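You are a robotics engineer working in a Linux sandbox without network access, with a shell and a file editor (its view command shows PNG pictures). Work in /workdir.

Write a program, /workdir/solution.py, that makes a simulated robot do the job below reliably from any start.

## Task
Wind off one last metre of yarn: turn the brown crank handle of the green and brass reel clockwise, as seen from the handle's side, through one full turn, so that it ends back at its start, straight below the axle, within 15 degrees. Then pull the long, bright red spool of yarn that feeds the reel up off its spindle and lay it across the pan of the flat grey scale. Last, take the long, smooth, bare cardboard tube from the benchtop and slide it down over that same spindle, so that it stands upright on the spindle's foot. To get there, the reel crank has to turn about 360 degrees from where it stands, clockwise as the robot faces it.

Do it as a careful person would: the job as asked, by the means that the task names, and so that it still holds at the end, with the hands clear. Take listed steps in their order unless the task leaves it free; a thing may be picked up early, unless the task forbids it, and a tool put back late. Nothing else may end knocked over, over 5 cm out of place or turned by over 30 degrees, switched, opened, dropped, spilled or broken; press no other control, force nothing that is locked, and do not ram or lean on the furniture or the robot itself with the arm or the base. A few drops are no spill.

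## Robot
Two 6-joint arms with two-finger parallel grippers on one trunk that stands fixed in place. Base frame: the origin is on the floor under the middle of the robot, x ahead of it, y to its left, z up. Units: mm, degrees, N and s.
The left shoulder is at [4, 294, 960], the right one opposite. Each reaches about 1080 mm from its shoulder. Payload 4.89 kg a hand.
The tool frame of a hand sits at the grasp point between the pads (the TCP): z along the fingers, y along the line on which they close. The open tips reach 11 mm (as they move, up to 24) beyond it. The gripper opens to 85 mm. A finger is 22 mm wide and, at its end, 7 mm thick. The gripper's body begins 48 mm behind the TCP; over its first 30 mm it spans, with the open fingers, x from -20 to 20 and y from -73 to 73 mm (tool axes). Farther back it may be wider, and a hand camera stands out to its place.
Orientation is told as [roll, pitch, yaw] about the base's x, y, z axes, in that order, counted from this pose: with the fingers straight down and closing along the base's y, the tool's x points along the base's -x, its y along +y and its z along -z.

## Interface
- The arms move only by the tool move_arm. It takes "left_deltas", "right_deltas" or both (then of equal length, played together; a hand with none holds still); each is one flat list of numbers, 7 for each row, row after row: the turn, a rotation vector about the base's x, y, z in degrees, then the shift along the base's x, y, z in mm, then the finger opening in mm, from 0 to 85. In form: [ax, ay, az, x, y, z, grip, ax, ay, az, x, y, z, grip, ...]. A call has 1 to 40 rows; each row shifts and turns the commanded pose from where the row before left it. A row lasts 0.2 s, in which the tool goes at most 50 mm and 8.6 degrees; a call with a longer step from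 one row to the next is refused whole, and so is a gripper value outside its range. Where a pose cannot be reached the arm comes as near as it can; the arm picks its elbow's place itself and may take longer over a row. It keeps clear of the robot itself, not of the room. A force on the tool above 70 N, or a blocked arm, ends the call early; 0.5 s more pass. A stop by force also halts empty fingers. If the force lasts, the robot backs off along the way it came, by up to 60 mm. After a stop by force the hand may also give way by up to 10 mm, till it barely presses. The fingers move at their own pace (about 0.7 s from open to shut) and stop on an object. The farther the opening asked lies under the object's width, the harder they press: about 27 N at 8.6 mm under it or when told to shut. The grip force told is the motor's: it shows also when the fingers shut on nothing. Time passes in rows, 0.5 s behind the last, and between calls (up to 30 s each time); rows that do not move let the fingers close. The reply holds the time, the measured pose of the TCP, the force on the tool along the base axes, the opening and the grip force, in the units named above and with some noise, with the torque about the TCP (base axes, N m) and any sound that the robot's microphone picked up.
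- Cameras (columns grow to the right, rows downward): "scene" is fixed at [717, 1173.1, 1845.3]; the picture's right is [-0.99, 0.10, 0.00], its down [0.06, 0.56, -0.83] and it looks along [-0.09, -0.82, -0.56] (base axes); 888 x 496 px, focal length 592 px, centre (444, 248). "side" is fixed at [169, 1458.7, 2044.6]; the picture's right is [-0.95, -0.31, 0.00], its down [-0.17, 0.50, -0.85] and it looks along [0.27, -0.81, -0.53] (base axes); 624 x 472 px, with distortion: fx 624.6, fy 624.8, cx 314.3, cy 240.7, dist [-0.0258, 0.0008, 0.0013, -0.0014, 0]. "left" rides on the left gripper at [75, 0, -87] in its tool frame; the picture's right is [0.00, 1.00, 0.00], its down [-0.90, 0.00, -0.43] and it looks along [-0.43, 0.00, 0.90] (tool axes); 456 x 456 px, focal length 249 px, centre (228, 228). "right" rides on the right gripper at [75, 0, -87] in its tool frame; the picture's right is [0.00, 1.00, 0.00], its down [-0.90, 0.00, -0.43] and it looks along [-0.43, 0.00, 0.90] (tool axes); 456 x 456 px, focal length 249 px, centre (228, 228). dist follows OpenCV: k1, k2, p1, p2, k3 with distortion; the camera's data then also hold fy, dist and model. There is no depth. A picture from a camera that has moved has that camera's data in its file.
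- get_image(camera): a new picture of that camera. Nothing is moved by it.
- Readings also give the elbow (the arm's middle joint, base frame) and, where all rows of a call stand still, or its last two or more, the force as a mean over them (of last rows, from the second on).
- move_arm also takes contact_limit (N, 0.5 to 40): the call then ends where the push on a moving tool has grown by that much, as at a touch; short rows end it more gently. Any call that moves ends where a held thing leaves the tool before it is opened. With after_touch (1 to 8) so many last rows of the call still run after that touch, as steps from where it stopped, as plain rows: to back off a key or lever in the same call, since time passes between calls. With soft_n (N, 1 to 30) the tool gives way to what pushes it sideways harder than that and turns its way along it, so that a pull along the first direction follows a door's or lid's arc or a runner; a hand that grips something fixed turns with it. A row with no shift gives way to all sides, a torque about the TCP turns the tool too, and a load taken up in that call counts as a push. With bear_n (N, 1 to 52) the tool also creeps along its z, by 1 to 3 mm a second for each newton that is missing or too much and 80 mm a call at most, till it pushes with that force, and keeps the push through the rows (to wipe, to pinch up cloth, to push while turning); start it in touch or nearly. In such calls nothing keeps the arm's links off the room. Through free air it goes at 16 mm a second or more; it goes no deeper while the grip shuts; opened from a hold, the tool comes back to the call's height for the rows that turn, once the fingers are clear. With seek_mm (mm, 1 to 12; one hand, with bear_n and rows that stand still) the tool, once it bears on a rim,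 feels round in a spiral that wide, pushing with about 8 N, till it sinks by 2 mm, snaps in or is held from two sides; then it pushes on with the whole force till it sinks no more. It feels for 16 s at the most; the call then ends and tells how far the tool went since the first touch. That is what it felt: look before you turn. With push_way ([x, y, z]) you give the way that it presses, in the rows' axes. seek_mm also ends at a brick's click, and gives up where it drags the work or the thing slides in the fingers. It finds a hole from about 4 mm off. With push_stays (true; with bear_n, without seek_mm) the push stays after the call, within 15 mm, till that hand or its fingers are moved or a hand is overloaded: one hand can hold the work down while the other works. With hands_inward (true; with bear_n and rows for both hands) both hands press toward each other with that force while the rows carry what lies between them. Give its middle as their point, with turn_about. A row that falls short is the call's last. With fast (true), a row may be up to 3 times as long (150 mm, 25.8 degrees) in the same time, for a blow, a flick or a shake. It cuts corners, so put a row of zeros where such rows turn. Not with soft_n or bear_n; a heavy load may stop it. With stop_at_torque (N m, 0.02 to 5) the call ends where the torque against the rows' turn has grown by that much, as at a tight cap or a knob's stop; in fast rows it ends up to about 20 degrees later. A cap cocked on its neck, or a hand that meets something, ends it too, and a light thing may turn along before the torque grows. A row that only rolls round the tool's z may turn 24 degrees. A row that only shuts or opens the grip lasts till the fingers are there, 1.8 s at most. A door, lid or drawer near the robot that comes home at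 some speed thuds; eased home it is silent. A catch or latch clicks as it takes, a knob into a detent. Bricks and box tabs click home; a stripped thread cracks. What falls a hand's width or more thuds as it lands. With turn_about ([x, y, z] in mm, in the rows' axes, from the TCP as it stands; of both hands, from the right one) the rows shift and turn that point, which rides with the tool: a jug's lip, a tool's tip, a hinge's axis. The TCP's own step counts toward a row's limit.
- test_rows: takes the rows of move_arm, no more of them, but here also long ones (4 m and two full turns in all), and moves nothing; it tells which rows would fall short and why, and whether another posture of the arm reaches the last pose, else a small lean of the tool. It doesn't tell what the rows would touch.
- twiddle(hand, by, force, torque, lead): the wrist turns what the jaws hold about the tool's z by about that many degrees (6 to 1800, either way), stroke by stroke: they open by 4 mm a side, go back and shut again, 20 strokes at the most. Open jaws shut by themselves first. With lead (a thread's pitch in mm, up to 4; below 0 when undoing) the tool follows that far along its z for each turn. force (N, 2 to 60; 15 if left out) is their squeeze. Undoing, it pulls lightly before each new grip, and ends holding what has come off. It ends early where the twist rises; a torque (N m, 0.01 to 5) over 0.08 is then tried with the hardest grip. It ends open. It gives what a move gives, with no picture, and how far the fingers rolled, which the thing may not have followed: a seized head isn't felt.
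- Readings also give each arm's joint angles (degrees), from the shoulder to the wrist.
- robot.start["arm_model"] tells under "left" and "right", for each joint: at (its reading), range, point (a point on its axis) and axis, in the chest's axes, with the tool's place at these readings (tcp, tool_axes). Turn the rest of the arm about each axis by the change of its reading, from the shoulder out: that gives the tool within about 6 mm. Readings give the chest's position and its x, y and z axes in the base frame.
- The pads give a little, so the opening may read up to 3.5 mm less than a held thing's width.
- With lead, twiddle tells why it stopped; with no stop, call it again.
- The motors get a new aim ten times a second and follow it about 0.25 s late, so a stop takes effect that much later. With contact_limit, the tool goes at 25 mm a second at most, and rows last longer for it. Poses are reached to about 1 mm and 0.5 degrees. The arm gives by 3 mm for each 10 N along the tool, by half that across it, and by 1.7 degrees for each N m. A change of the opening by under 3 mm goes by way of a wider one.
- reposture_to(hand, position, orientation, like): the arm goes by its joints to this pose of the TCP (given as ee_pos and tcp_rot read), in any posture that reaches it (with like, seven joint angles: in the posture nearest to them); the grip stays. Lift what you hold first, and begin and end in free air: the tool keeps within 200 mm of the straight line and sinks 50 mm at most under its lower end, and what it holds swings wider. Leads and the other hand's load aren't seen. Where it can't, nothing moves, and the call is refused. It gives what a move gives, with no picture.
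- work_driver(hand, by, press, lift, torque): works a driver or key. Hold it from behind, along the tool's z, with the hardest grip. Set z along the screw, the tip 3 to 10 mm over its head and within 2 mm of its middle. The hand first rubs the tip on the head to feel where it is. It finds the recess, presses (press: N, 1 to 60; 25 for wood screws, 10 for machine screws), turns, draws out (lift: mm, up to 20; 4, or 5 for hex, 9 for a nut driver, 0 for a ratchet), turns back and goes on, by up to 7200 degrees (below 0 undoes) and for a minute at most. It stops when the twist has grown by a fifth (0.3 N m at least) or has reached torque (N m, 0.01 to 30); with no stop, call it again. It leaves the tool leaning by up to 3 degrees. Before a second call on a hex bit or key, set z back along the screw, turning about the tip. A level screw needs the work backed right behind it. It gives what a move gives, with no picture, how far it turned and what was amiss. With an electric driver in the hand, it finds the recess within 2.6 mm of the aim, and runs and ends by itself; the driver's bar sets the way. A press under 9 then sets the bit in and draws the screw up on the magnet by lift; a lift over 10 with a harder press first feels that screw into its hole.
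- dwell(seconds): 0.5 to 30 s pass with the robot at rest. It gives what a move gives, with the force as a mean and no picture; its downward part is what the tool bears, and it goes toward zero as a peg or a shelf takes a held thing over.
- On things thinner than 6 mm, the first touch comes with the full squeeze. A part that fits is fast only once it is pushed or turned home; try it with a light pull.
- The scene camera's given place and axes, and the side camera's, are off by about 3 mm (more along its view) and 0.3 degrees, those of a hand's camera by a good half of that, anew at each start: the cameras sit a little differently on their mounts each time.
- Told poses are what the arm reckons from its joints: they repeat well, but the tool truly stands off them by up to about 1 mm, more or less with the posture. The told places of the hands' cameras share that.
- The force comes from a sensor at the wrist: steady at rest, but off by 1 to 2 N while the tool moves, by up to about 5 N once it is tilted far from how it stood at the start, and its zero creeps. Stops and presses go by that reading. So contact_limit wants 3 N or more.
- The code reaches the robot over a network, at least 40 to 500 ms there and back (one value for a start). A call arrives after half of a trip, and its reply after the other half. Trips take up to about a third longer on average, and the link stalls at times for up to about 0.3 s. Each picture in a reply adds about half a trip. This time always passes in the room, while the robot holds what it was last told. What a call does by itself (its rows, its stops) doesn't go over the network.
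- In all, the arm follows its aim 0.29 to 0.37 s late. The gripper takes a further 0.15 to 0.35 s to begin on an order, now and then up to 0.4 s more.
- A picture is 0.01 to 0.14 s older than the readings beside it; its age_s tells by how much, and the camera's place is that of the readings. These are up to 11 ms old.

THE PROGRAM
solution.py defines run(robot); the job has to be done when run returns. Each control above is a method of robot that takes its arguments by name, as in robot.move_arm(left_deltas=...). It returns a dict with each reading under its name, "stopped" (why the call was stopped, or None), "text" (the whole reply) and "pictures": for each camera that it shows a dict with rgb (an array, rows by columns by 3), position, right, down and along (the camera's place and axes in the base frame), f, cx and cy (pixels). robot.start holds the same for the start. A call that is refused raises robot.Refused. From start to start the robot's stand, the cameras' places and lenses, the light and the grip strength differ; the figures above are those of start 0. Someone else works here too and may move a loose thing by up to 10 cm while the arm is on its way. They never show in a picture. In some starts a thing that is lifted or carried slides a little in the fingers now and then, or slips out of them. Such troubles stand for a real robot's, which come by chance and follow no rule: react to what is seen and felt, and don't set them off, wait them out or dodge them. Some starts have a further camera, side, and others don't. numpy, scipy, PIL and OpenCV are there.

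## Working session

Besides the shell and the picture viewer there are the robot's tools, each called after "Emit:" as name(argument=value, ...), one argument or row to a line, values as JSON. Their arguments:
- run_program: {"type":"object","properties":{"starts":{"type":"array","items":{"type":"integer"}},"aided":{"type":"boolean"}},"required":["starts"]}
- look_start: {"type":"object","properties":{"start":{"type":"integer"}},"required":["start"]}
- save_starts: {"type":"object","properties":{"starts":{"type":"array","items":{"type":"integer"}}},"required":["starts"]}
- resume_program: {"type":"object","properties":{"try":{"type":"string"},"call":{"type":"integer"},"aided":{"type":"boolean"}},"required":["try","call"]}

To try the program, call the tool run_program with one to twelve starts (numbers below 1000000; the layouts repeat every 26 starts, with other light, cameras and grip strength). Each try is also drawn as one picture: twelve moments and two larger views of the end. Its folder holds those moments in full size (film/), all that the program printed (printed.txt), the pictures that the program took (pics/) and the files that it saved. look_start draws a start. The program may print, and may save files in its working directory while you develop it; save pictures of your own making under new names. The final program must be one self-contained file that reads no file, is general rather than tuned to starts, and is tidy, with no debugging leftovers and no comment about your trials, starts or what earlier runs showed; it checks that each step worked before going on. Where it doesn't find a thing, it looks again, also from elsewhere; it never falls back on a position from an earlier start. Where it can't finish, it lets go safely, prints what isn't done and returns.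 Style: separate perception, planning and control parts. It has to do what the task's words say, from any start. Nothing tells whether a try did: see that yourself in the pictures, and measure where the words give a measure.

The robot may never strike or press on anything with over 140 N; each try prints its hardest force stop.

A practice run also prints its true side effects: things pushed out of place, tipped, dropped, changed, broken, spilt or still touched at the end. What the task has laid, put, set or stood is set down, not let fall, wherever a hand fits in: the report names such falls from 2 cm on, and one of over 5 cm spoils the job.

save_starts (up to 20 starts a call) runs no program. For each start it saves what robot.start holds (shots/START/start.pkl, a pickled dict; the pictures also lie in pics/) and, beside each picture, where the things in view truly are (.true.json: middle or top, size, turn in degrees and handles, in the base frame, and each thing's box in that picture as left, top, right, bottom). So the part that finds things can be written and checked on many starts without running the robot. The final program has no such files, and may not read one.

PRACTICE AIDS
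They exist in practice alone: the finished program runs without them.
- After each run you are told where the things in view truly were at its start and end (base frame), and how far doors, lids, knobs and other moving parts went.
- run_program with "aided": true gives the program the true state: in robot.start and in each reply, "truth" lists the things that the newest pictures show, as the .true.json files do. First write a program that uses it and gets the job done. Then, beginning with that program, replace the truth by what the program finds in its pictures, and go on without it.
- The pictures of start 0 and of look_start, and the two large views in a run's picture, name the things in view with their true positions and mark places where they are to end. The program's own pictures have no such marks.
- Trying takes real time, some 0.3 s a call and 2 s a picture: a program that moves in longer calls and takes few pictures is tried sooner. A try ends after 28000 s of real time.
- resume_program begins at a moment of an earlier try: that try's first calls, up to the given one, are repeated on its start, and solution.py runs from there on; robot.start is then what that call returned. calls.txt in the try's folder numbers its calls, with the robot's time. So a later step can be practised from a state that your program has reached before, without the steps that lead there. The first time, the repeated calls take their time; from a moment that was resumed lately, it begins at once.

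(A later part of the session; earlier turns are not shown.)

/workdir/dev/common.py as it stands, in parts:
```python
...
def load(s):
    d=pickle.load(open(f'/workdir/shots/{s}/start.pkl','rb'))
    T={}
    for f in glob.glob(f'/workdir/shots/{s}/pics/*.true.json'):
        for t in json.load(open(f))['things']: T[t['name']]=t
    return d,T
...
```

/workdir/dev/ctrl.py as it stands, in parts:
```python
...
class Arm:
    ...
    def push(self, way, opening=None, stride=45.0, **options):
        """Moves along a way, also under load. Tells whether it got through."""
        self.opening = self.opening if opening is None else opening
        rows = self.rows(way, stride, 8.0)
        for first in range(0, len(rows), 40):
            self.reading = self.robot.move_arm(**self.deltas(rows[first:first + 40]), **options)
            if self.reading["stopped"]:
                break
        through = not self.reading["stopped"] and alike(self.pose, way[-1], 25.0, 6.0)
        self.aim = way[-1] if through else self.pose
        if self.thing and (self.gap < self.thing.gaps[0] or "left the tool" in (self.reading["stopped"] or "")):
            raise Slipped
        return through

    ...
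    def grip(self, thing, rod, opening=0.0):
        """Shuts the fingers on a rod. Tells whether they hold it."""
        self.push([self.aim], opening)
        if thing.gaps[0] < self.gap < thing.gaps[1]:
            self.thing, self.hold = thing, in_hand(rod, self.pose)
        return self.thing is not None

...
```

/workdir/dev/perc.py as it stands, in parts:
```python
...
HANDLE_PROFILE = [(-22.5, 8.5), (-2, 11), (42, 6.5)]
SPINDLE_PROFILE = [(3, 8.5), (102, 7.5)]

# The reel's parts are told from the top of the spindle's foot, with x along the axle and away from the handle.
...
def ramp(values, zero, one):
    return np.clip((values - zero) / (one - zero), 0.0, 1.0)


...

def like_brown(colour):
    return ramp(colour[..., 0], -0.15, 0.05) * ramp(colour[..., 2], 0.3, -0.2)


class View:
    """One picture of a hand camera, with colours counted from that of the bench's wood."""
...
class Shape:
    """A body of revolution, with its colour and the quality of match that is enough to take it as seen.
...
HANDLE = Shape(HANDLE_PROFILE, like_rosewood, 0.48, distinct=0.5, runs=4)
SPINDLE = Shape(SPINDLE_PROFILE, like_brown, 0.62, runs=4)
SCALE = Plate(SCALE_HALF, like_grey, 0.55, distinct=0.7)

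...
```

View /workdir/runs/010_start0/film.png

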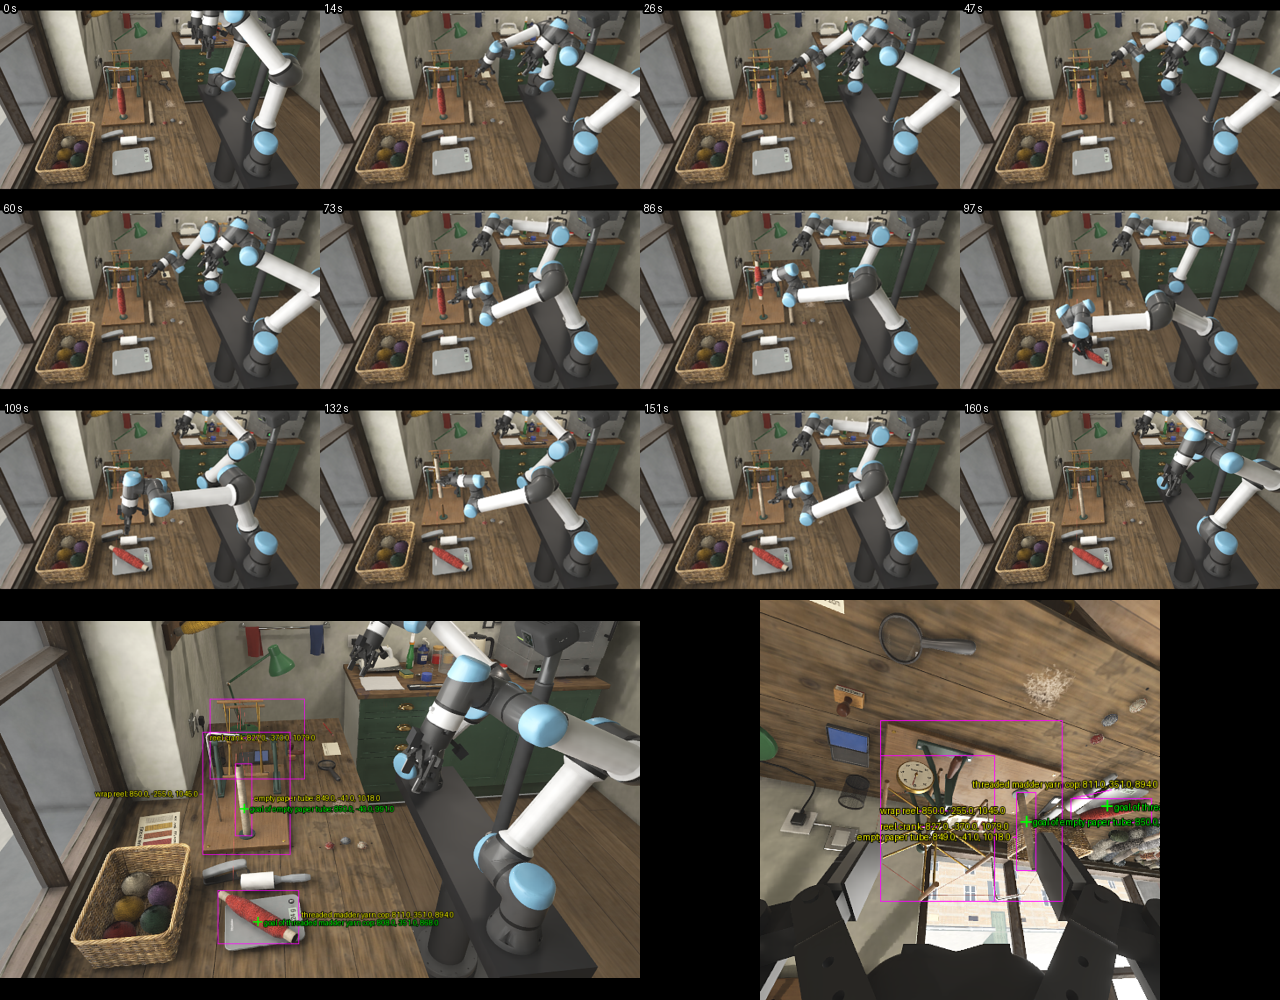

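Emit:
run_program(
  starts=[101,102,103,104,105,106],
)

```text
start 101: the program ran to its end; ended at 152 s after 106 calls; force stops 0; side effects: none; picture: runs/011_start101/film.png
truly, at the start (base frame, mm): reel crank middle [727.0, -370.0, 1079.0], turned to 0.0 degrees (shut 0.0, open 360.0); threaded madder yarn cop middle [750.0, -40.0, 1018.0], turned -90.0 degrees; yarn scale pan top [708.0, 351.0, 868.0], turned -86.0 degrees; empty paper tube middle [550.0, -90.0, 864.0], turned 90.0 degrees; wrap reel middle [750.0, -255.0, 1045.0], turned -90.0 degrees
truly, at the end (base frame, mm): reel crank middle [727.0, -370.0, 1079.0], turned to 363.5 degrees (shut 0.0, open 360.0); threaded madder yarn cop middle [707.0, 352.0, 894.0], turned -129.0 degrees; yarn scale pan top [708.0, 351.0, 868.0], turned -86.0 degrees; empty paper tube middle [750.0, -39.0, 1018.0], turned -28.0 degrees; wrap reel middle [750.0, -255.0, 1045.0], turned -90.0 degrees; metre pointer middle [622.0, -447.0, 1013.0], turned to 9.1 degrees (shut 0.0, open 360.0)
truly, parts that move: reel crank turns from 0 (shut) to 360 (open) degrees: 0 at the start, 0 to 363.5 on the way, 363.5 at the end; metre pointer turns from 0 (shut) to 360 (open) degrees: 0 at the start, 0 to 9.1 on the way, 9.1 at the end; left bench drawer slides from 0 (shut) to 330 (open) mm: 0 at the start, 0 to 0 on the way, 0 at the end; stapler arm turns from 0 (shut) to 9 (open) degrees: -0 at the start, -0 to -0 on the way, -0 at the end; lint roller drum turns from 0 (shut) to 360 (open) degrees: -0 at the start, -0 to -0 on the way, -0 at the end; yarn scale tare button slides from 0 (shut) to 2 (open) mm: -0 at the start, -0 to -0 on the way, -0 at the end

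start 102: the program ran to its end; ended at 185 s after 106 calls; force stops 0; side effects: none; picture: runs/011_start102/film.png
truly, at the start (base frame, mm): reel crank middle [727.0, -370.0, 1079.0], turned to 0.0 degrees (shut 0.0, open 360.0); threaded madder yarn cop middle [750.0, -40.0, 1018.0], turned -90.0 degrees; yarn scale pan top [708.0, 351.0, 868.0], turned -86.0 degrees; empty paper tube middle [550.0, -90.0, 864.0], turned 90.0 degrees; wrap reel middle [750.0, -255.0, 1045.0], turned -90.0 degrees
truly, at the end (base frame, mm): reel crank middle [727.0, -370.0, 1079.0], turned to 360.7 degrees (shut 0.0, open 360.0); threaded madder yarn cop middle [707.0, 353.0, 893.0], turned -128.0 degrees; yarn scale pan top [708.0, 351.0, 868.0], turned -86.0 degrees; empty paper tube middle [749.0, -41.0, 1018.0], turned -40.0 degrees; wrap reel middle [750.0, -255.0, 1045.0], turned -90.0 degrees; metre pointer middle [621.0, -447.0, 1013.0], turned to 9.0 degrees (shut 0.0, open 360.0)
truly, parts that move: reel crank turns from 0 (shut) to 360 (open) degrees: 0 at the start, -0.2 to 360.7 on the way, 360.7 at the end; metre pointer turns from 0 (shut) to 360 (open) degrees: 0 at the start, 0 to 9 on the way, 9 at the end; stapler arm turns from 0 (shut) to 9 (open) degrees: -0 at the start, -0 to -0 on the way, -0 at the end; lint roller drum turns from 0 (shut) to 360 (open) degrees: -0 at the start, -0 to -0 on the way, -0 at the end; yarn scale tare button slides from 0 (shut) to 2 (open) mm: -0 at the start, -0 to -0 on the way, -0 at the end; left bench drawer slides from 0 (shut) to 330 (open) mm: 0 at the start, 0 to 0 on the way, 0 at the end

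start 103: the program ran to its end; ended at 152 s after 106 calls; force stops 0; side effects: none; picture: runs/011_start103/film.png
truly, at the start (base frame, mm): reel crank middle [727.0, -370.0, 1079.0], turned to 0.0 degrees (shut 0.0, open 360.0); threaded madder yarn cop middle [750.0, -40.0, 1018.0], turned -90.0 degrees; yarn scale pan top [708.0, 351.0, 868.0], turned -86.0 degrees; empty paper tube middle [550.0, -90.0, 864.0], turned 90.0 degrees; wrap reel middle [750.0, -255.0, 1045.0], turned -90.0 degrees
truly, at the end (base frame, mm): reel crank middle [727.0, -370.0, 1079.0], turned to 360.7 degrees (shut 0.0, open 360.0); threaded madder yarn cop middle [711.0, 349.0, 894.0], turned -128.0 degrees; yarn scale pan top [708.0, 351.0, 868.0], turned -86.0 degrees; empty paper tube middle [750.0, -41.0, 1018.0], turned -31.0 degrees; wrap reel middle [750.0, -255.0, 1045.0], turned -90.0 degrees; metre pointer middle [621.0, -447.0, 1013.0], turned to 9.0 degrees (shut 0.0, open 360.0)
truly, parts that move: reel crank turns from 0 (shut) to 360 (open) degrees: 0 at the start, 0 to 360.7 on the way, 360.7 at the end; metre pointer turns from 0 (shut) to 360 (open) degrees: 0 at the start, 0 to 9 on the way, 9 at the end; left bench drawer slides from 0 (shut) to 330 (open) mm: 0 at the start, 0 to 0 on the way, 0 at the end; stapler arm turns from 0 (shut) to 9 (open) degrees: -0 at the start, -0 to -0 on the way, -0 at the end; lint roller drum turns from 0 (shut) to 360 (open) degrees: -0 at the start, -0 to -0 on the way, -0 at the end; yarn scale tare button slides from 0 (shut) to 2 (open) mm: -0 at the start, -0 to -0 on the way, -0 at the end

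start 104: the program ran to its end; ended at 174 s after 106 calls; force stops 0; side effects: none; picture: runs/011_start104/film.png
truly, at the start (base frame, mm): reel crank middle [827.0, -370.0, 1079.0], turned to 0.0 degrees (shut 0.0, open 360.0); threaded madder yarn cop middle [850.0, -40.0, 1018.0], turned -90.0 degrees; yarn scale pan top [808.0, 351.0, 868.0], turned -86.0 degrees; empty paper tube middle [650.0, -90.0, 864.0], turned 90.0 degrees; wrap reel middle [850.0, -255.0, 1045.0], turned -90.0 degrees
truly, at the end (base frame, mm): reel crank middle [827.0, -370.0, 1079.0], turned to 361.2 degrees (shut 0.0, open 360.0); threaded madder yarn cop middle [807.0, 350.0, 893.0], turned -130.0 degrees; yarn scale pan top [808.0, 351.0, 868.0], turned -86.0 degrees; empty paper tube middle [852.0, -40.0, 1018.0], turned -23.0 degrees; wrap reel middle [850.0, -255.0, 1045.0], turned -90.0 degrees
truly, parts that move: reel crank turns from 0 (shut) to 360 (open) degrees: 0 at the start, -0.7 to 361.2 on the way, 361.2 at the end; metre pointer turns from 0 (shut) to 360 (open) degrees: 0 at the start, 0 to 9 on the way, 9 at the end; stapler arm turns from 0 (shut) to 9 (open) degrees: -0 at the start, -0 to -0 on the way, -0 at the end; lint roller drum turns from 0 (shut) to 360 (open) degrees: -0 at the start, -0 to -0 on the way, -0 at the end; yarn scale tare button slides from 0 (shut) to 2 (open) mm: -0 at the start, -0 to -0 on the way, -0 at the end; left bench drawer slides from 0 (shut) to 330 (open) mm: 0 at the start, 0 to 0 on the way, 0 at the end

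start 105: the program ran to its end; ended at 162 s after 106 calls; force stops 0; side effects: none; picture: runs/011_start105/film.png
truly, at the start (base frame, mm): reel crank middle [677.0, -270.0, 1079.0], turned to 0.0 degrees (shut 0.0, open 360.0); threaded madder yarn cop middle [700.0, 60.0, 1018.0], turned -90.0 degrees; yarn scale pan top [658.0, 451.0, 868.0], turned -86.0 degrees; empty paper tube middle [500.0, 10.0, 864.0], turned 90.0 degrees; wrap reel middle [700.0, -155.0, 1045.0], turned -90.0 degrees
truly, at the end (base frame, mm): reel crank middle [677.0, -270.0, 1079.0], turned to 364.2 degrees (shut 0.0, open 360.0); threaded madder yarn cop middle [654.0, 448.0, 893.0], turned -129.0 degrees; yarn scale pan top [658.0, 451.0, 868.0], turned -86.0 degrees; empty paper tube middle [701.0, 60.0, 1018.0], turned -31.0 degrees; wrap reel middle [700.0, -155.0, 1045.0], turned -90.0 degrees; metre pointer middle [571.0, -347.0, 1013.0], turned to 9.1 degrees (shut 0.0, open 360.0)
truly, parts that move: reel crank turns from 0 (shut) to 360 (open) degrees: 0 at the start, 0 to 364.2 on the way, 364.2 at the end; metre pointer turns from 0 (shut) to 360 (open) degrees: 0 at the start, 0 to 9.1 on the way, 9.1 at the end; stapler arm turns from 0 (shut) to 9 (open) degrees: -0 at the start, -0 to -0 on the way, -0 at the end; lint roller drum turns from 0 (shut) to 360 (open) degrees: -0 at the start, -0 to -0 on the way, -0 at the end; yarn scale tare button slides from 0 (shut) to 2 (open) mm: -0 at the start, -0 to -0 on the way, -0 at the end; left bench drawer slides from 0 (shut) to 330 (open) mm: 0 at the start, 0 to 0 on the way, 0 at the end

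start 106: the program ran to its end; ended at 161 s after 104 calls; force stops 0; side effects: none; picture: runs/011_start106/film.png
truly, at the start (base frame, mm): reel crank middle [727.0, -270.0, 1079.0], turned to 0.0 degrees (shut 0.0, open 360.0); threaded madder yarn cop middle [750.0, 60.0, 1018.0], turned -90.0 degrees; yarn scale pan top [708.0, 451.0, 868.0], turned -86.0 degrees; empty paper tube middle [550.0, 10.0, 864.0], turned 90.0 degrees; wrap reel middle [750.0, -155.0, 1045.0], turned -90.0 degrees
truly, at the end (base frame, mm): reel crank middle [727.0, -270.0, 1079.0], turned to 358.1 degrees (shut 0.0, open 360.0); threaded madder yarn cop middle [705.0, 453.0, 894.0], turned -130.0 degrees; yarn scale pan top [708.0, 451.0, 868.0], turned -86.0 degrees; empty paper tube middle [748.0, 60.0, 1018.0], turned -32.0 degrees; wrap reel middle [750.0, -155.0, 1045.0], turned -90.0 degrees; metre pointer middle [621.0, -347.0, 1013.0], turned to 9.0 degrees (shut 0.0, open 360.0)
truly, parts that move: reel crank turns from 0 (shut) to 360 (open) degrees: 0 at the start, -3 to 358.1 on the way, 358.1 at the end; metre pointer turns from 0 (shut) to 360 (open) degrees: 0 at the start, -0.1 to 9 on the way, 9 at the end; left bench drawer slides from 0 (shut) to 330 (open) mm: 0 at the start, 0 to 0 on the way, 0 at the end; stapler arm turns from 0 (shut) to 9 (open) degrees: -0 at the start, -0 to -0 on the way, -0 at the end; lint roller drum turns from 0 (shut) to 360 (open) degrees: -0 at the start, -0 to -0 on the way, -0 at the end; yarn scale tare button slides from 0 (shut) to 2 (open) mm: -0 at the start, -0 to -0 on the way, -0 at the end
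```

```bash
cd /workdir; ls runs | tail -12; for s in 101 102 103 104 105 106; do echo == $s; cat runs/011_start$s/printed.txt; grep -E "fit|unreach" runs/011_start$s/out.txt | sed -E 's/Rod\[([^]]*)\]\[[^]]*\]/[\1]/' | cut -c1-90; done
```

```text
009_start17
009_start18
009_start19
009_start20
009_start9
010_start0
011_start101
011_start102
011_start103
011_start104
011_start105
011_start106
== 101
   fit find_standing_spool [752.3, -39.0, 1017.2] 0.82/2.00 0.82/2.00 0.00/0.00 0.00/0.00
   fit find_pan [689.2, 352.4, 867.2] 0.81/1.00 0.43/1.00
   fit find_lying [554.9, -88.8, 859.5] 0.68/2.00 0.68/2.00 0.65/2.00 0.65/2.00
   fit find_among [542.4, -367.2, 1017.2] 0.66/2.00
   fit find_among [543.6, -363.7, 1016.7] 0.68/2.00
   fit find_among [749.6, -37.2, 1017.5] 0.78/2.00
   fit find_held [752.5, -36.4, 1166.7] 0.74/1.40
   fit find_held [707.6, 353.7, 948.7] 0.75/1.45
   fit find_pan [689.6, 352.3, 867.5] 0.76/0.44 0.15/0.50
   fit find_lying [705.7, 352.4, 893.2] 0.83/1.00 0.80/1.00 0.71/1.00 0.50/1.00
   fit find_pan [688.4, 351.7, 867.5] 0.82/0.75 0.46/0.50
   fit find_lying [549.0, -87.1, 862.7] 0.73/1.00 0.66/1.00 0.62/1.00 0.52/1.00
   fit find_lying [551.8, -87.0, 862.9] 0.72/0.60 0.63/0.60 0.51/0.80 0.45/0.80
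   fit find_held [749.2, -35.3, 1186.4] 0.62/1.35
   fit find_held [748.7, -37.0, 1016.0] 0.55/1.35
   fit find_among [750.4, -36.0, 1016.7] 0.62/1.90
   fit find_lying [705.3, 353.1, 892.7] 0.83/1.00 0.80/1.00 0.80/1.00 0.63/1.00
   fit find_pan [688.1, 352.1, 867.5] 0.81/0.75 0.42/0.56
== 102
   fit find_standing_spool [743.3, -41.9, 1020.4] 0.80/2.00 0.80/2.00 0.00/0.00 0.00/0.00
   fit find_pan [685.3, 344.8, 870.4] 0.82/1.00 0.42/1.00
   fit find_lying [548.2, -91.5, 864.4] 0.68/2.00 0.68/2.00 0.65/2.00 0.65/2.00
   fit find_among [540.9, -370.1, 1017.5] 0.64/2.00
   fit find_among [540.8, -369.6, 1017.7] 0.65/2.00
   fit find_among [747.9, -42.7, 1018.3] 0.79/2.00
   fit find_held [749.0, -44.7, 1169.5] 0.72/1.40
   fit find_held [703.0, 346.1, 953.9] 0.75/1.45
   fit find_pan [686.8, 348.3, 868.3] 0.73/0.38 0.14/0.50
   fit find_lying [706.4, 349.3, 892.1] 0.83/1.00 0.80/1.00 0.73/1.00 0.71/1.00
   fit find_pan [688.5, 347.0, 868.3] 0.79/0.75 0.43/0.56
   fit find_lying [548.6, -92.1, 861.9] 0.72/1.00 0.64/1.00 0.56/1.00 0.50/1.00
   fit find_lying [547.4, -87.2, 862.1] 0.72/0.60 0.62/0.60 0.51/0.80 0.47/0.80
   fit find_held [746.0, -43.3, 1186.6] 0.63/1.35
   fit find_held [747.0, -42.6, 1016.6] 0.56/1.35
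   fit find_among [747.2, -43.1, 1018.3] 0.60/1.90
   fit find_lying [706.4, 349.3, 892.2] 0.83/1.00 0.80/1.00 0.73/1.00 0.69/1.00
   fit find_pan [688.4, 346.8, 868.3] 0.78/0.75 0.43/0.56
== 103
   fit find_standing_spool [751.0, -40.2, 1019.2] 0.81/2.00 0.81/2.00 0.00/0.00 0.00/0.00
   fit find_pan [688.8, 349.1, 869.2] 0.81/1.00 0.42/1.00
   fit find_lying [552.1, -90.7, 864.2] 0.70/2.00 0.70/2.00 0.68/2.00 0.68/2.00
   fit find_among [541.0, -368.2, 1017.9] 0.65/2.00
   fit find_among [540.4, -367.4, 1018.5] 0.65/2.00
   fit find_among [750.3, -39.0, 1020.8] 0.78/2.00
   fit find_held [751.7, -39.1, 1172.2] 0.72/1.40
   fit find_held [705.9, 350.8, 952.6] 0.74/1.40
   fit find_pan [694.0, 347.2, 870.8] 0.65/0.38 0.12/0.56
   fit find_lying [712.4, 348.7, 893.6] 0.83/1.00 0.80/1.00 0.70/1.00 0.51/1.00
   fit find_pan [690.7, 350.5, 870.8] 0.78/0.75 0.33/0.75
   fit find_lying [551.9, -89.0, 863.6] 0.70/1.00 0.64/1.00 0.56/1.00 0.54/1.00
   fit find_lying [550.2, -90.1, 862.5] 0.72/0.90 0.61/0.90 0.64/0.80 0.57/0.80
   fit find_held [750.8, -37.4, 1190.8] 0.63/1.30
   fit find_held [750.6, -39.0, 1021.2] 0.56/1.35
   fit find_among [750.7, -39.2, 1019.7] 0.61/1.90
   fit find_lying [712.4, 348.9, 893.3] 0.83/1.00 0.80/1.00 0.69/1.00 0.50/1.00
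   fit find_pan [690.7, 350.5, 870.8] 0.79/0.75 0.68/0.75
== 104
   fit find_standing_spool [855.2, -39.7, 1012.7] 0.81/1.95 0.81/1.90 0.00/0.00 0.30/1.40
   fit find_pan [791.1, 351.4, 862.7] 0.79/1.00 0.43/1.00
   fit find_lying [657.3, -88.9, 857.9] 0.64/2.00 0.64/2.00 0.64/2.00 0.62/2.00
   fit find_among [641.2, -371.0, 1018.5] 0.66/2.00
   fit find_among [641.2, -369.9, 1018.6] 0.66/2.00
   fit find_among [851.1, -40.4, 1019.4] 0.77/2.00
   fit find_held [852.3, -39.9, 1170.6] 0.71/1.40
   fit find_held [809.0, 352.8, 948.1] 0.72/1.40
   fit find_pan [792.9, 349.5, 869.4] 0.72/0.38 0.11/0.56
   fit find_lying [809.2, 349.4, 886.1] 0.83/1.00 0.80/1.00 0.71/1.00 0.70/1.00
   fit find_pan [791.3, 350.9, 869.4] 0.69/0.75 0.42/0.62
   fit find_lying [651.0, -88.7, 857.2] 0.73/1.00 0.66/1.00 0.62/1.00 0.52/1.00
   fit find_lying [650.6, -88.2, 857.3] 0.71/0.60 0.64/0.60 0.40/1.00 0.35/0.90
   fit find_held [850.7, -42.7, 1190.1] 0.65/1.35
   fit find_held [851.5, -40.9, 1019.1] 0.57/1.35
   fit find_among [852.0, -40.1, 1019.1] 0.61/1.90
   fit find_lying [809.2, 349.2, 886.3] 0.83/1.00 0.80/1.00 0.79/1.00 0.77/1.00
   fit find_pan [790.9, 350.6, 869.4] 0.71/0.75 0.31/0.75
== 105
   fit find_standing_spool [696.2, 57.8, 1021.1] 0.80/2.00 0.80/2.00 0.80/2.00 0.38/0.40
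   fit find_pan [639.5, 445.1, 871.1] 0.80/1.00 0.43/1.00
   fit find_lying [501.3, 8.2, 865.6] 0.69/2.00 0.69/2.00 0.67/2.00 0.67/2.00
   fit find_among [492.1, -267.1, 1016.8] 0.65/2.00
   fit find_among [493.9, -263.3, 1015.8] 0.67/2.00
   fit find_among [698.1, 59.8, 1017.6] 0.79/2.00
   fit find_held [697.9, 58.4, 1168.1] 0.72/1.40
   fit find_held [657.0, 446.8, 950.4] 0.76/1.45
   fit find_pan [638.0, 448.3, 867.6] 0.63/0.44 0.14/0.50
   fit find_lying [655.1, 445.5, 892.2] 0.83/1.00 0.80/1.00 0.67/1.00 0.51/1.00
   fit find_pan [639.5, 447.4, 867.6] 0.76/0.75 0.33/0.75
   fit find_lying [500.3, 7.0, 863.4] 0.71/1.00 0.64/1.00 0.59/1.00 0.51/1.00
   fit find_lying [499.2, 10.9, 863.6] 0.67/0.60 0.62/0.60 0.48/0.80 0.46/0.80
   fit find_held [695.1, 59.5, 1186.7] 0.61/1.35
   fit find_held [698.2, 59.5, 1016.4] 0.58/1.35
   fit find_among [698.0, 60.3, 1018.9] 0.59/1.90
   fit find_lying [655.0, 445.4, 892.7] 0.83/1.00 0.80/1.00 0.70/1.00 0.50/1.00
   fit find_pan [639.7, 447.6, 867.6] 0.78/0.75 0.33/0.75
== 106
   fit find_standing_spool [751.8, 56.9, 1019.1] 0.81/2.00 0.81/2.00 0.36/0.40 0.00/0.00
   fit find_pan [689.2, 446.4, 869.1] 0.80/1.00 0.34/1.00
   fit find_lying [551.2, 8.3, 864.1] 0.70/2.00 0.70/2.00 0.67/2.00 0.67/2.00
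   fit find_among [539.7, -271.7, 1020.0] 0.64/2.00
   fit find_among [540.5, -274.0, 1019.2] 0.65/2.00
   fit find_among [751.6, 57.1, 1020.0] 0.76/2.00
   fit find_held [753.7, 56.2, 1171.6] 0.66/1.40
   fit find_held [708.6, 447.8, 960.3] 0.72/1.40
   fit find_pan [691.1, 449.1, 870.0] 0.69/0.38 0.13/0.50
   fit find_lying [706.8, 451.4, 894.0] 0.83/1.00 0.80/1.00 0.71/1.00 0.52/1.00
   fit find_pan [690.2, 448.8, 870.0] 0.79/0.75 0.46/0.56
   fit find_lying [550.8, 9.1, 863.4] 0.71/1.00 0.64/1.00 0.54/1.00 0.50/1.00
   fit find_lying [549.0, 9.9, 863.6] 0.69/0.60 0.63/0.60 0.50/0.80 0.47/0.80
   fit find_held [755.2, 53.4, 1191.4] 0.61/1.30
   fit find_held [751.5, 57.6, 1019.1] 0.54/1.35
   fit find_among [751.9, 57.2, 1019.6] 0.58/1.90
   fit find_lying [706.4, 451.9, 893.6] 0.83/1.00 0.80/1.00 0.63/1.00 0.51/1.00
   fit find_pan [690.0, 449.1, 870.0] 0.79/0.75 0.46/0.56
```

Emit:
run_program(
  starts=[1207,3318,5429,20540,47651,88762,130873,405984],
)

```text
start 1207: the program ran to its end; ended at 150 s after 106 calls; force stops 0; side effects: none; picture: runs/012_start1207/film.png
truly, at the start (base frame, mm): reel crank middle [777.0, -320.0, 1079.0], turned to 0.0 degrees (shut 0.0, open 360.0); threaded madder yarn cop middle [800.0, 10.0, 1018.0], turned -90.0 degrees; yarn scale pan top [758.0, 401.0, 868.0], turned -86.0 degrees; empty paper tube middle [600.0, -40.0, 864.0], turned 90.0 degrees; wrap reel middle [800.0, -205.0, 1045.0], turned -90.0 degrees
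truly, at the end (base frame, mm): reel crank middle [777.0, -320.0, 1079.0], turned to 359.0 degrees (shut 0.0, open 360.0); threaded madder yarn cop middle [759.0, 401.0, 894.0], turned -130.0 degrees; yarn scale pan top [758.0, 401.0, 868.0], turned -86.0 degrees; empty paper tube middle [799.0, 10.0, 1018.0], turned -31.0 degrees; wrap reel middle [800.0, -205.0, 1045.0], turned -90.0 degrees
truly, parts that move: reel crank turns from 0 (shut) to 360 (open) degrees: 0 at the start, 0 to 359 on the way, 359 at the end; metre pointer turns from 0 (shut) to 360 (open) degrees: 0 at the start, 0 to 9 on the way, 9 at the end; left bench drawer slides from 0 (shut) to 330 (open) mm: 0 at the start, 0 to 0 on the way, 0 at the end; stapler arm turns from 0 (shut) to 9 (open) degrees: -0 at the start, -0 to -0 on the way, -0 at the end; lint roller drum turns from 0 (shut) to 360 (open) degrees: -0 at the start, -0 to -0 on the way, -0 at the end; yarn scale tare button slides from 0 (shut) to 2 (open) mm: -0 at the start, -0 to -0 on the way, -0 at the end

start 3318: the program ran to its end; ended at 175 s after 104 calls; force stops 0; side effects: none; picture: runs/012_start3318/film.png
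truly, at the start (base frame, mm): reel crank middle [727.0, -370.0, 1079.0], turned to 0.0 degrees (shut 0.0, open 360.0); threaded madder yarn cop middle [750.0, -40.0, 1018.0], turned -90.0 degrees; yarn scale pan top [708.0, 351.0, 868.0], turned -86.0 degrees; empty paper tube middle [550.0, -90.0, 864.0], turned 90.0 degrees; wrap reel middle [750.0, -255.0, 1045.0], turned -90.0 degrees
truly, at the end (base frame, mm): reel crank middle [727.0, -370.0, 1079.0], turned to 360.4 degrees (shut 0.0, open 360.0); threaded madder yarn cop middle [706.0, 347.0, 893.0], turned -129.0 degrees; yarn scale pan top [708.0, 351.0, 868.0], turned -86.0 degrees; empty paper tube middle [751.0, -40.0, 1018.0], turned -36.0 degrees; wrap reel middle [750.0, -255.0, 1045.0], turned -90.0 degrees; metre pointer middle [621.0, -447.0, 1013.0], turned to 9.0 degrees (shut 0.0, open 360.0)
truly, parts that move: reel crank turns from 0 (shut) to 360 (open) degrees: 0 at the start, -0.3 to 360.4 on the way, 360.4 at the end; metre pointer turns from 0 (shut) to 360 (open) degrees: 0 at the start, 0 to 9 on the way, 9 at the end; stapler arm turns from 0 (shut) to 9 (open) degrees: -0 at the start, -0 to -0 on the way, -0 at the end; lint roller drum turns from 0 (shut) to 360 (open) degrees: -0 at the start, -0 to -0 on the way, -0 at the end; yarn scale tare button slides from 0 (shut) to 2 (open) mm: -0 at the start, -0 to -0 on the way, -0 at the end; left bench drawer slides from 0 (shut) to 330 (open) mm: 0 at the start, 0 to 0 on the way, 0 at the end

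start 5429: the program ran to its end; ended at 163 s after 106 calls; force stops 0; side effects: none; picture: runs/012_start5429/film.png
truly, at the start (base frame, mm): reel crank middle [727.0, -370.0, 1079.0], turned to 0.0 degrees (shut 0.0, open 360.0); threaded madder yarn cop middle [750.0, -40.0, 1018.0], turned -90.0 degrees; yarn scale pan top [708.0, 351.0, 868.0], turned -86.0 degrees; empty paper tube middle [550.0, -90.0, 864.0], turned 90.0 degrees; wrap reel middle [750.0, -255.0, 1045.0], turned -90.0 degrees
truly, at the end (base frame, mm): reel crank middle [727.0, -370.0, 1079.0], turned to 360.5 degrees (shut 0.0, open 360.0); threaded madder yarn cop middle [708.0, 352.0, 894.0], turned -129.0 degrees; yarn scale pan top [708.0, 351.0, 868.0], turned -86.0 degrees; empty paper tube middle [748.0, -40.0, 1018.0], turned -37.0 degrees; wrap reel middle [750.0, -255.0, 1045.0], turned -90.0 degrees; metre pointer middle [621.0, -447.0, 1013.0], turned to 9.0 degrees (shut 0.0, open 360.0)
truly, parts that move: reel crank turns from 0 (shut) to 360 (open) degrees: 0 at the start, 0 to 360.5 on the way, 360.5 at the end; metre pointer turns from 0 (shut) to 360 (open) degrees: 0 at the start, 0 to 9 on the way, 9 at the end; left bench drawer slides from 0 (shut) to 330 (open) mm: 0 at the start, 0 to 0 on the way, 0 at the end; stapler arm turns from 0 (shut) to 9 (open) degrees: -0 at the start, -0 to -0 on the way, -0 at the end; lint roller drum turns from 0 (shut) to 360 (open) degrees: -0 at the start, -0 to -0 on the way, -0 at the end; yarn scale tare button slides from 0 (shut) to 2 (open) mm: -0 at the start, -0 to -0 on the way, -0 at the end

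start 20540: the program ran to its end; ended at 161 s after 106 calls; force stops 0; side effects: none; picture: runs/012_start20540/film.png
truly, at the start (base frame, mm): reel crank middle [827.0, -370.0, 1079.0], turned to 0.0 degrees (shut 0.0, open 360.0); threaded madder yarn cop middle [850.0, -40.0, 1018.0], turned -90.0 degrees; yarn scale pan top [808.0, 351.0, 868.0], turned -86.0 degrees; empty paper tube middle [650.0, -90.0, 864.0], turned 90.0 degrees; wrap reel middle [850.0, -255.0, 1045.0], turned -90.0 degrees
truly, at the end (base frame, mm): reel crank middle [827.0, -370.0, 1079.0], turned to 361.2 degrees (shut 0.0, open 360.0); threaded madder yarn cop middle [804.0, 352.0, 894.0], turned -129.0 degrees; yarn scale pan top [808.0, 351.0, 868.0], turned -86.0 degrees; empty paper tube middle [850.0, -41.0, 1018.0], turned -29.0 degrees; wrap reel middle [850.0, -255.0, 1045.0], turned -90.0 degrees
truly, parts that move: reel crank turns from 0 (shut) to 360 (open) degrees: 0 at the start, 0 to 361.2 on the way, 361.2 at the end; left bench drawer slides from 0 (shut) to 330 (open) mm: 0 at the start, 0 to 0 on the way, 0 at the end; metre pointer turns from 0 (shut) to 360 (open) degrees: 0 at the start, 0 to 9 on the way, 9 at the end; stapler arm turns from 0 (shut) to 9 (open) degrees: -0 at the start, -0 to -0 on the way, -0 at the end; lint roller drum turns from 0 (shut) to 360 (open) degrees: -0 at the start, -0 to -0 on the way, -0 at the end; yarn scale tare button slides from 0 (shut) to 2 (open) mm: -0 at the start, -0 to -0 on the way, -0 at the end

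start 47651: the program ran to its end; ended at 162 s after 106 calls; force stops 0; side effects: none; picture: runs/012_start47651/film.png
truly, at the start (base frame, mm): reel crank middle [727.0, -370.0, 1079.0], turned to 0.0 degrees (shut 0.0, open 360.0); threaded madder yarn cop middle [750.0, -40.0, 1018.0], turned -90.0 degrees; yarn scale pan top [708.0, 351.0, 868.0], turned -86.0 degrees; empty paper tube middle [550.0, -90.0, 864.0], turned 90.0 degrees; wrap reel middle [750.0, -255.0, 1045.0], turned -90.0 degrees
truly, at the end (base frame, mm): reel crank middle [727.0, -370.0, 1079.0], turned to 361.7 degrees (shut 0.0, open 360.0); threaded madder yarn cop middle [709.0, 350.0, 894.0], turned -128.0 degrees; yarn scale pan top [708.0, 351.0, 868.0], turned -86.0 degrees; empty paper tube middle [751.0, -40.0, 1018.0], turned -19.0 degrees; wrap reel middle [750.0, -255.0, 1045.0], turned -90.0 degrees; metre pointer middle [621.0, -447.0, 1013.0], turned to 9.0 degrees (shut 0.0, open 360.0)
truly, parts that move: reel crank turns from 0 (shut) to 360 (open) degrees: 0 at the start, 0 to 361.7 on the way, 361.7 at the end; metre pointer turns from 0 (shut) to 360 (open) degrees: 0 at the start, 0 to 9 on the way, 9 at the end; stapler arm turns from 0 (shut) to 9 (open) degrees: -0 at the start, -0 to -0 on the way, -0 at the end; lint roller drum turns from 0 (shut) to 360 (open) degrees: -0 at the start, -0 to -0 on the way, -0 at the end; yarn scale tare button slides from 0 (shut) to 2 (open) mm: -0 at the start, -0 to -0 on the way, -0 at the end; left bench drawer slides from 0 (shut) to 330 (open) mm: 0 at the start, 0 to 0 on the way, 0 at the end

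start 88762: the program ran to its end; ended at 154 s after 106 calls; force stops 0; side effects: none; picture: runs/012_start88762/film.png
truly, at the start (base frame, mm): reel crank middle [727.0, -370.0, 1079.0], turned to 0.0 degrees (shut 0.0, open 360.0); threaded madder yarn cop middle [750.0, -40.0, 1018.0], turned -90.0 degrees; yarn scale pan top [708.0, 351.0, 868.0], turned -86.0 degrees; empty paper tube middle [550.0, -90.0, 864.0], turned 90.0 degrees; wrap reel middle [750.0, -255.0, 1045.0], turned -90.0 degrees
truly, at the end (base frame, mm): reel crank middle [727.0, -370.0, 1079.0], turned to 359.1 degrees (shut 0.0, open 360.0); threaded madder yarn cop middle [710.0, 351.0, 894.0], turned -130.0 degrees; yarn scale pan top [708.0, 351.0, 868.0], turned -86.0 degrees; empty paper tube middle [750.0, -41.0, 1018.0], turned -31.0 degrees; wrap reel middle [750.0, -255.0, 1045.0], turned -90.0 degrees; metre pointer middle [621.0, -447.0, 1013.0], turned to 9.0 degrees (shut 0.0, open 360.0)
truly, parts that move: reel crank turns from 0 (shut) to 360 (open) degrees: 0 at the start, -0.4 to 359.1 on the way, 359.1 at the end; metre pointer turns from 0 (shut) to 360 (open) degrees: 0 at the start, 0 to 9 on the way, 9 at the end; stapler arm turns from 0 (shut) to 9 (open) degrees: -0 at the start, -0 to -0 on the way, -0 at the end; lint roller drum turns from 0 (shut) to 360 (open) degrees: -0 at the start, -0 to -0 on the way, -0 at the end; yarn scale tare button slides from 0 (shut) to 2 (open) mm: -0 at the start, -0 to -0 on the way, -0 at the end; left bench drawer slides from 0 (shut) to 330 (open) mm: 0 at the start, 0 to 0 on the way, 0 at the end

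start 130873: the program ran to its end; ended at 178 s after 106 calls; force stops 0; side effects: none; picture: runs/012_start130873/film.png
truly, at the start (base frame, mm): reel crank middle [727.0, -370.0, 1079.0], turned to 0.0 degrees (shut 0.0, open 360.0); threaded madder yarn cop middle [750.0, -40.0, 1018.0], turned -90.0 degrees; yarn scale pan top [708.0, 351.0, 868.0], turned -86.0 degrees; empty paper tube middle [550.0, -90.0, 864.0], turned 90.0 degrees; wrap reel middle [750.0, -255.0, 1045.0], turned -90.0 degrees
truly, at the end (base frame, mm): reel crank middle [727.0, -370.0, 1079.0], turned to 360.8 degrees (shut 0.0, open 360.0); threaded madder yarn cop middle [707.0, 350.0, 894.0], turned -130.0 degrees; yarn scale pan top [708.0, 351.0, 868.0], turned -86.0 degrees; empty paper tube middle [751.0, -39.0, 1018.0], turned -29.0 degrees; wrap reel middle [750.0, -255.0, 1045.0], turned -90.0 degrees; metre pointer middle [621.0, -447.0, 1013.0], turned to 9.0 degrees (shut 0.0, open 360.0)
truly, parts that move: reel crank turns from 0 (shut) to 360 (open) degrees: 0 at the start, -0.1 to 360.8 on the way, 360.8 at the end; metre pointer turns from 0 (shut) to 360 (open) degrees: 0 at the start, 0 to 9 on the way, 9 at the end; stapler arm turns from 0 (shut) to 9 (open) degrees: -0 at the start, -0 to -0 on the way, -0 at the end; lint roller drum turns from 0 (shut) to 360 (open) degrees: -0 at the start, -0 to -0 on the way, -0 at the end; yarn scale tare button slides from 0 (shut) to 2 (open) mm: -0 at the start, -0 to -0 on the way, -0 at the end; left bench drawer slides from 0 (shut) to 330 (open) mm: 0 at the start, 0 to 0 on the way, 0 at the end

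start 405984: the program ran to its end; ended at 159 s after 104 calls; force stops 0; side effects: none; picture: runs/012_start405984/film.png
truly, at the start (base frame, mm): reel crank middle [727.0, -370.0, 1079.0], turned to 0.0 degrees (shut 0.0, open 360.0); threaded madder yarn cop middle [750.0, -40.0, 1018.0], turned -90.0 degrees; yarn scale pan top [708.0, 351.0, 868.0], turned -86.0 degrees; empty paper tube middle [550.0, -90.0, 864.0], turned 90.0 degrees; wrap reel middle [750.0, -255.0, 1045.0], turned -90.0 degrees
truly, at the end (base frame, mm): reel crank middle [727.0, -370.0, 1079.0], turned to 360.1 degrees (shut 0.0, open 360.0); threaded madder yarn cop middle [709.0, 352.0, 894.0], turned -130.0 degrees; yarn scale pan top [708.0, 351.0, 868.0], turned -86.0 degrees; empty paper tube middle [751.0, -40.0, 1018.0], turned -30.0 degrees; wrap reel middle [750.0, -255.0, 1045.0], turned -90.0 degrees; metre pointer middle [621.0, -447.0, 1013.0], turned to 9.0 degrees (shut 0.0, open 360.0)
truly, parts that move: reel crank turns from 0 (shut) to 360 (open) degrees: 0 at the start, 0 to 360.2 on the way, 360.1 at the end; metre pointer turns from 0 (shut) to 360 (open) degrees: 0 at the start, 0 to 9 on the way, 9 at the end; stapler arm turns from 0 (shut) to 9 (open) degrees: -0 at the start, -0 to -0 on the way, -0 at the end; lint roller drum turns from 0 (shut) to 360 (open) degrees: -0 at the start, -0 to -0 on the way, -0 at the end; yarn scale tare button slides from 0 (shut) to 2 (open) mm: -0 at the start, -0 to -0 on the way, -0 at the end; left bench drawer slides from 0 (shut) to 330 (open) mm: 0 at the start, 0 to 0 on the way, 0 at the end
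```

```bash
cd /workdir/dev; cp core.py core_v1.py
python3 - <<'E'
import re
s=open('ctrl.py').read()
s=s.replace('''        if self.thing and (self.gap < self.thing.gaps[0] or "left the tool" in (self.reading["stopped"] or "")):
''','''        if self.thing and self.gap < max(self.thing.gaps[0], self.opening + 1.0):
''')
s=s.replace('''        if thing.gaps[0] < self.gap < thing.gaps[1]:
''','''        if max(thing.gaps[0], opening + 1.0) < self.gap < thing.gaps[1]:
''')
open('ctrl.py','w').write(s)
s=open('perc.py').read()
s=s.replace('SPINDLE_PROFILE = [(3, 8.5), (102, 7.5)]\n','').replace('SPINDLE = Shape(SPINDLE_PROFILE, like_brown, 0.62, runs=4)\n','')
s=s.replace('''def like_brown(colour):
    return ramp(colour[..., 0], -0.15, 0.05) * ramp(colour[..., 2], 0.3, -0.2)


''','')
open('perc.py','w').write(s)
E
grep -h "pull_spool" ../runs/01[12]_*/out.txt | grep -v "^   " | awk '{print $NF}' | paste - - - - - - 
python3 - <<'E'
import pickle,json
for n in range(40):
    s=pickle.load(open(f'/workdir/shots/{n}/start.pkl','rb'))
    import glob
    t=json.load(open(glob.glob(f'/workdir/shots/{n}/pics/*scene*.true.json')[0]))
    t=t if isinstance(t,list) else t.get('things',t)
    c=[x for x in t if 'cop' in x['name']]
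    print(n,s['pictures']['scene']['position'],c[0]['centre'][:2] if c else None,end=' | ')
E
```

```text
85.2	85.2	40.8	39.6	34.1	31.6
85.2	85.2	40.8	39.6	35.2	33.2
85.3	85.3	41.2	39.7	34.8	33.6
85.0	85.0	41.3	39.2	35.7	34.3
85.3	85.3	41.2	39.6	34.9	33.6
85.2	85.2	40.4	39.3	33.5	32.4
85.1	85.1	40.8	39.7	34.7	33.6
85.1	85.1	40.6	39.7	34.6	32.6
85.2	85.2	41.2	39.6	34.4	31.6
85.1	85.1	40.9	39.5	34.4	33.3
85.0	85.0	41.0	39.8	34.7	33.5
85.2	85.2	40.8	39.3	34.8	33.6
85.2	85.2	40.4	39.6	33.5	32.0
85.2	85.2	41.3	39.1	36.0	34.3
0 [ 717.  1173.1 1845.3] [850.0, -40.0] | 1 [ 618.7 -891.1 2010.7] [700.0, 60.0] | 2 [ 607.5  981.8 1640.3] [750.0, 60.0] | 3 [ 852.4  716.3 1865.7] [800.0, 10.0] | 4 [1118.1 1430.8 1994.3] [750.0, -40.0] | 5 [ 532.5  876.8 1664.6] [850.0, -40.0] | 6 [1040.9 -106.3 1946. ] [700.0, 60.0] | 7 [ 683.4 -501.  1906.7] [750.0, 60.0] | 8 [ 631.9  923.7 1658.1] [800.0, 10.0] | 9 [ 857.7  596.4 1902.8] [750.0, -40.0] | 10 [1033.8 1170.3 1826. ] [750.0, 60.0] | 11 [ 148.8  784.2 1683.1] [800.0, 10.0] | 12 [ 855.1  660.4 1848.6] [750.0, -40.0] | 13 [1130.2  541.2 1842.5] [800.0, 10.0] | 14 [ 443.3 1522.  2029.6] [750.0, -40.0] | 15 [ 893.5  633.9 1854.2] [750.0, -40.0] | 16 [1059.1  464.2 1877.3] [750.0, -40.0] | 17 [ 388.9  859.9 1660.3] [750.0, -40.0] | 18 [1084.8  496.  1835.6] [750.0, -40.0] | 19 [ 311.8 1140.2 1858.4] [750.0, -40.0] | 20 [ 227.4  811.  1664.9] [750.0, -40.0] | 21 [ 400.9 1481.2 2094.3] [750.0, -40.0] | 22 [ 641.1  593.4 1966.1] [750.0, -40.0] | 23 [ 701.7 -601.9 1901.7] [750.0, -40.0] | 24 [ 905.1 1133.8 1805.8] [750.0, -40.0] | 25 [1142.1   37.9 1943.4] [750.0, -40.0] | 26 [ 899.9  801.3 1705.1] [850.0, -40.0] | 27 [ 154.7 1589.5 2027.6] [700.0, 60.0] | 28 [ 474.8 1259.6 1861.4] [750.0, 60.0] | 29 [1047.6  432.6 1961.8] [800.0, 10.0] | 30 [ 835.7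  589.  1918.1] [750.0, -40.0] | 31 [ 100.4 -999.5 1843.6] [850.0, -40.0] | 32 [ 950.   494.9 1955. ] [700.0, 60.0] | 33 [ 932.1  616.1 1924.9] [750.0, 60.0] | 34 [ 661.5  658.3 1958.6] [800.0, 10.0] | 35 [ 727.8  554.8 1976.8] [750.0, -40.0] | 36 [ -13.2  744.2 1690.3] [750.0, 60.0] | 37 [ 454.1 1195.4 1874.6] [800.0, 10.0] | 38 [ 773.8  791.  2235.7] [750.0, -40.0] | 39 [ 810.  -435.1 1975.7] [800.0, 10.0] | 
```

```bash
cd /workdir; cat runs/012_start1207/calls.txt | head -8; cat shots/3/pics/000_scene.true.json | head -c 2500
```

```text
1 1.7 s move_arm
2 1.8 s get_image
3 3.5 s move_arm
4 3.5 s get_image
5 7.1 s test_rows
6 9.0 s move_arm
7 9.0 s get_image
8 9.1 s test_rows
{"time_s": 0.0, "things": [{"name": "reel crank", "centre": [777.0, -320.0, 1079.0], "handles": [[595.0, -320.0, 1017.0]], "moves": "turns", "axis": [1.0, 0.0, 0.0], "pivot": [800.0, -320.0, 1085.0], "now": 0.0, "shut_open": [0.0, 360.0], "box": [270, 99, 403, 224]}, {"name": "threaded madder yarn cop", "centre": [800.0, 10.0, 1018.0], "size": [51.0, 51.0, 280.0], "yaw": -90.0, "tilt": 0, "foot_top_z": [878.0, 1158.0], "box": [340, 218, 370, 299]}, {"name": "yarn scale pan", "top": [758.0, 401.0, 868.0], "size": [146.0, 140.0], "yaw": -86.0}, {"name": "empty paper tube", "centre": [600.0, -40.0, 864.0], "size": [30.0, 30.0, 280.0], "yaw": 90.0, "tilt": 90, "foot_top_z": [848.0, 880.0], "box": [407, 226, 450, 302]}, {"name": "wrap reel", "centre": [800.0, -205.0, 1045.0], "size": [570.0, 300.0, 391.0], "yaw": -90.0, "tilt": 0, "foot_top_z": [850.0, 1241.0], "box": [272, 143, 425, 339]}]}
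```

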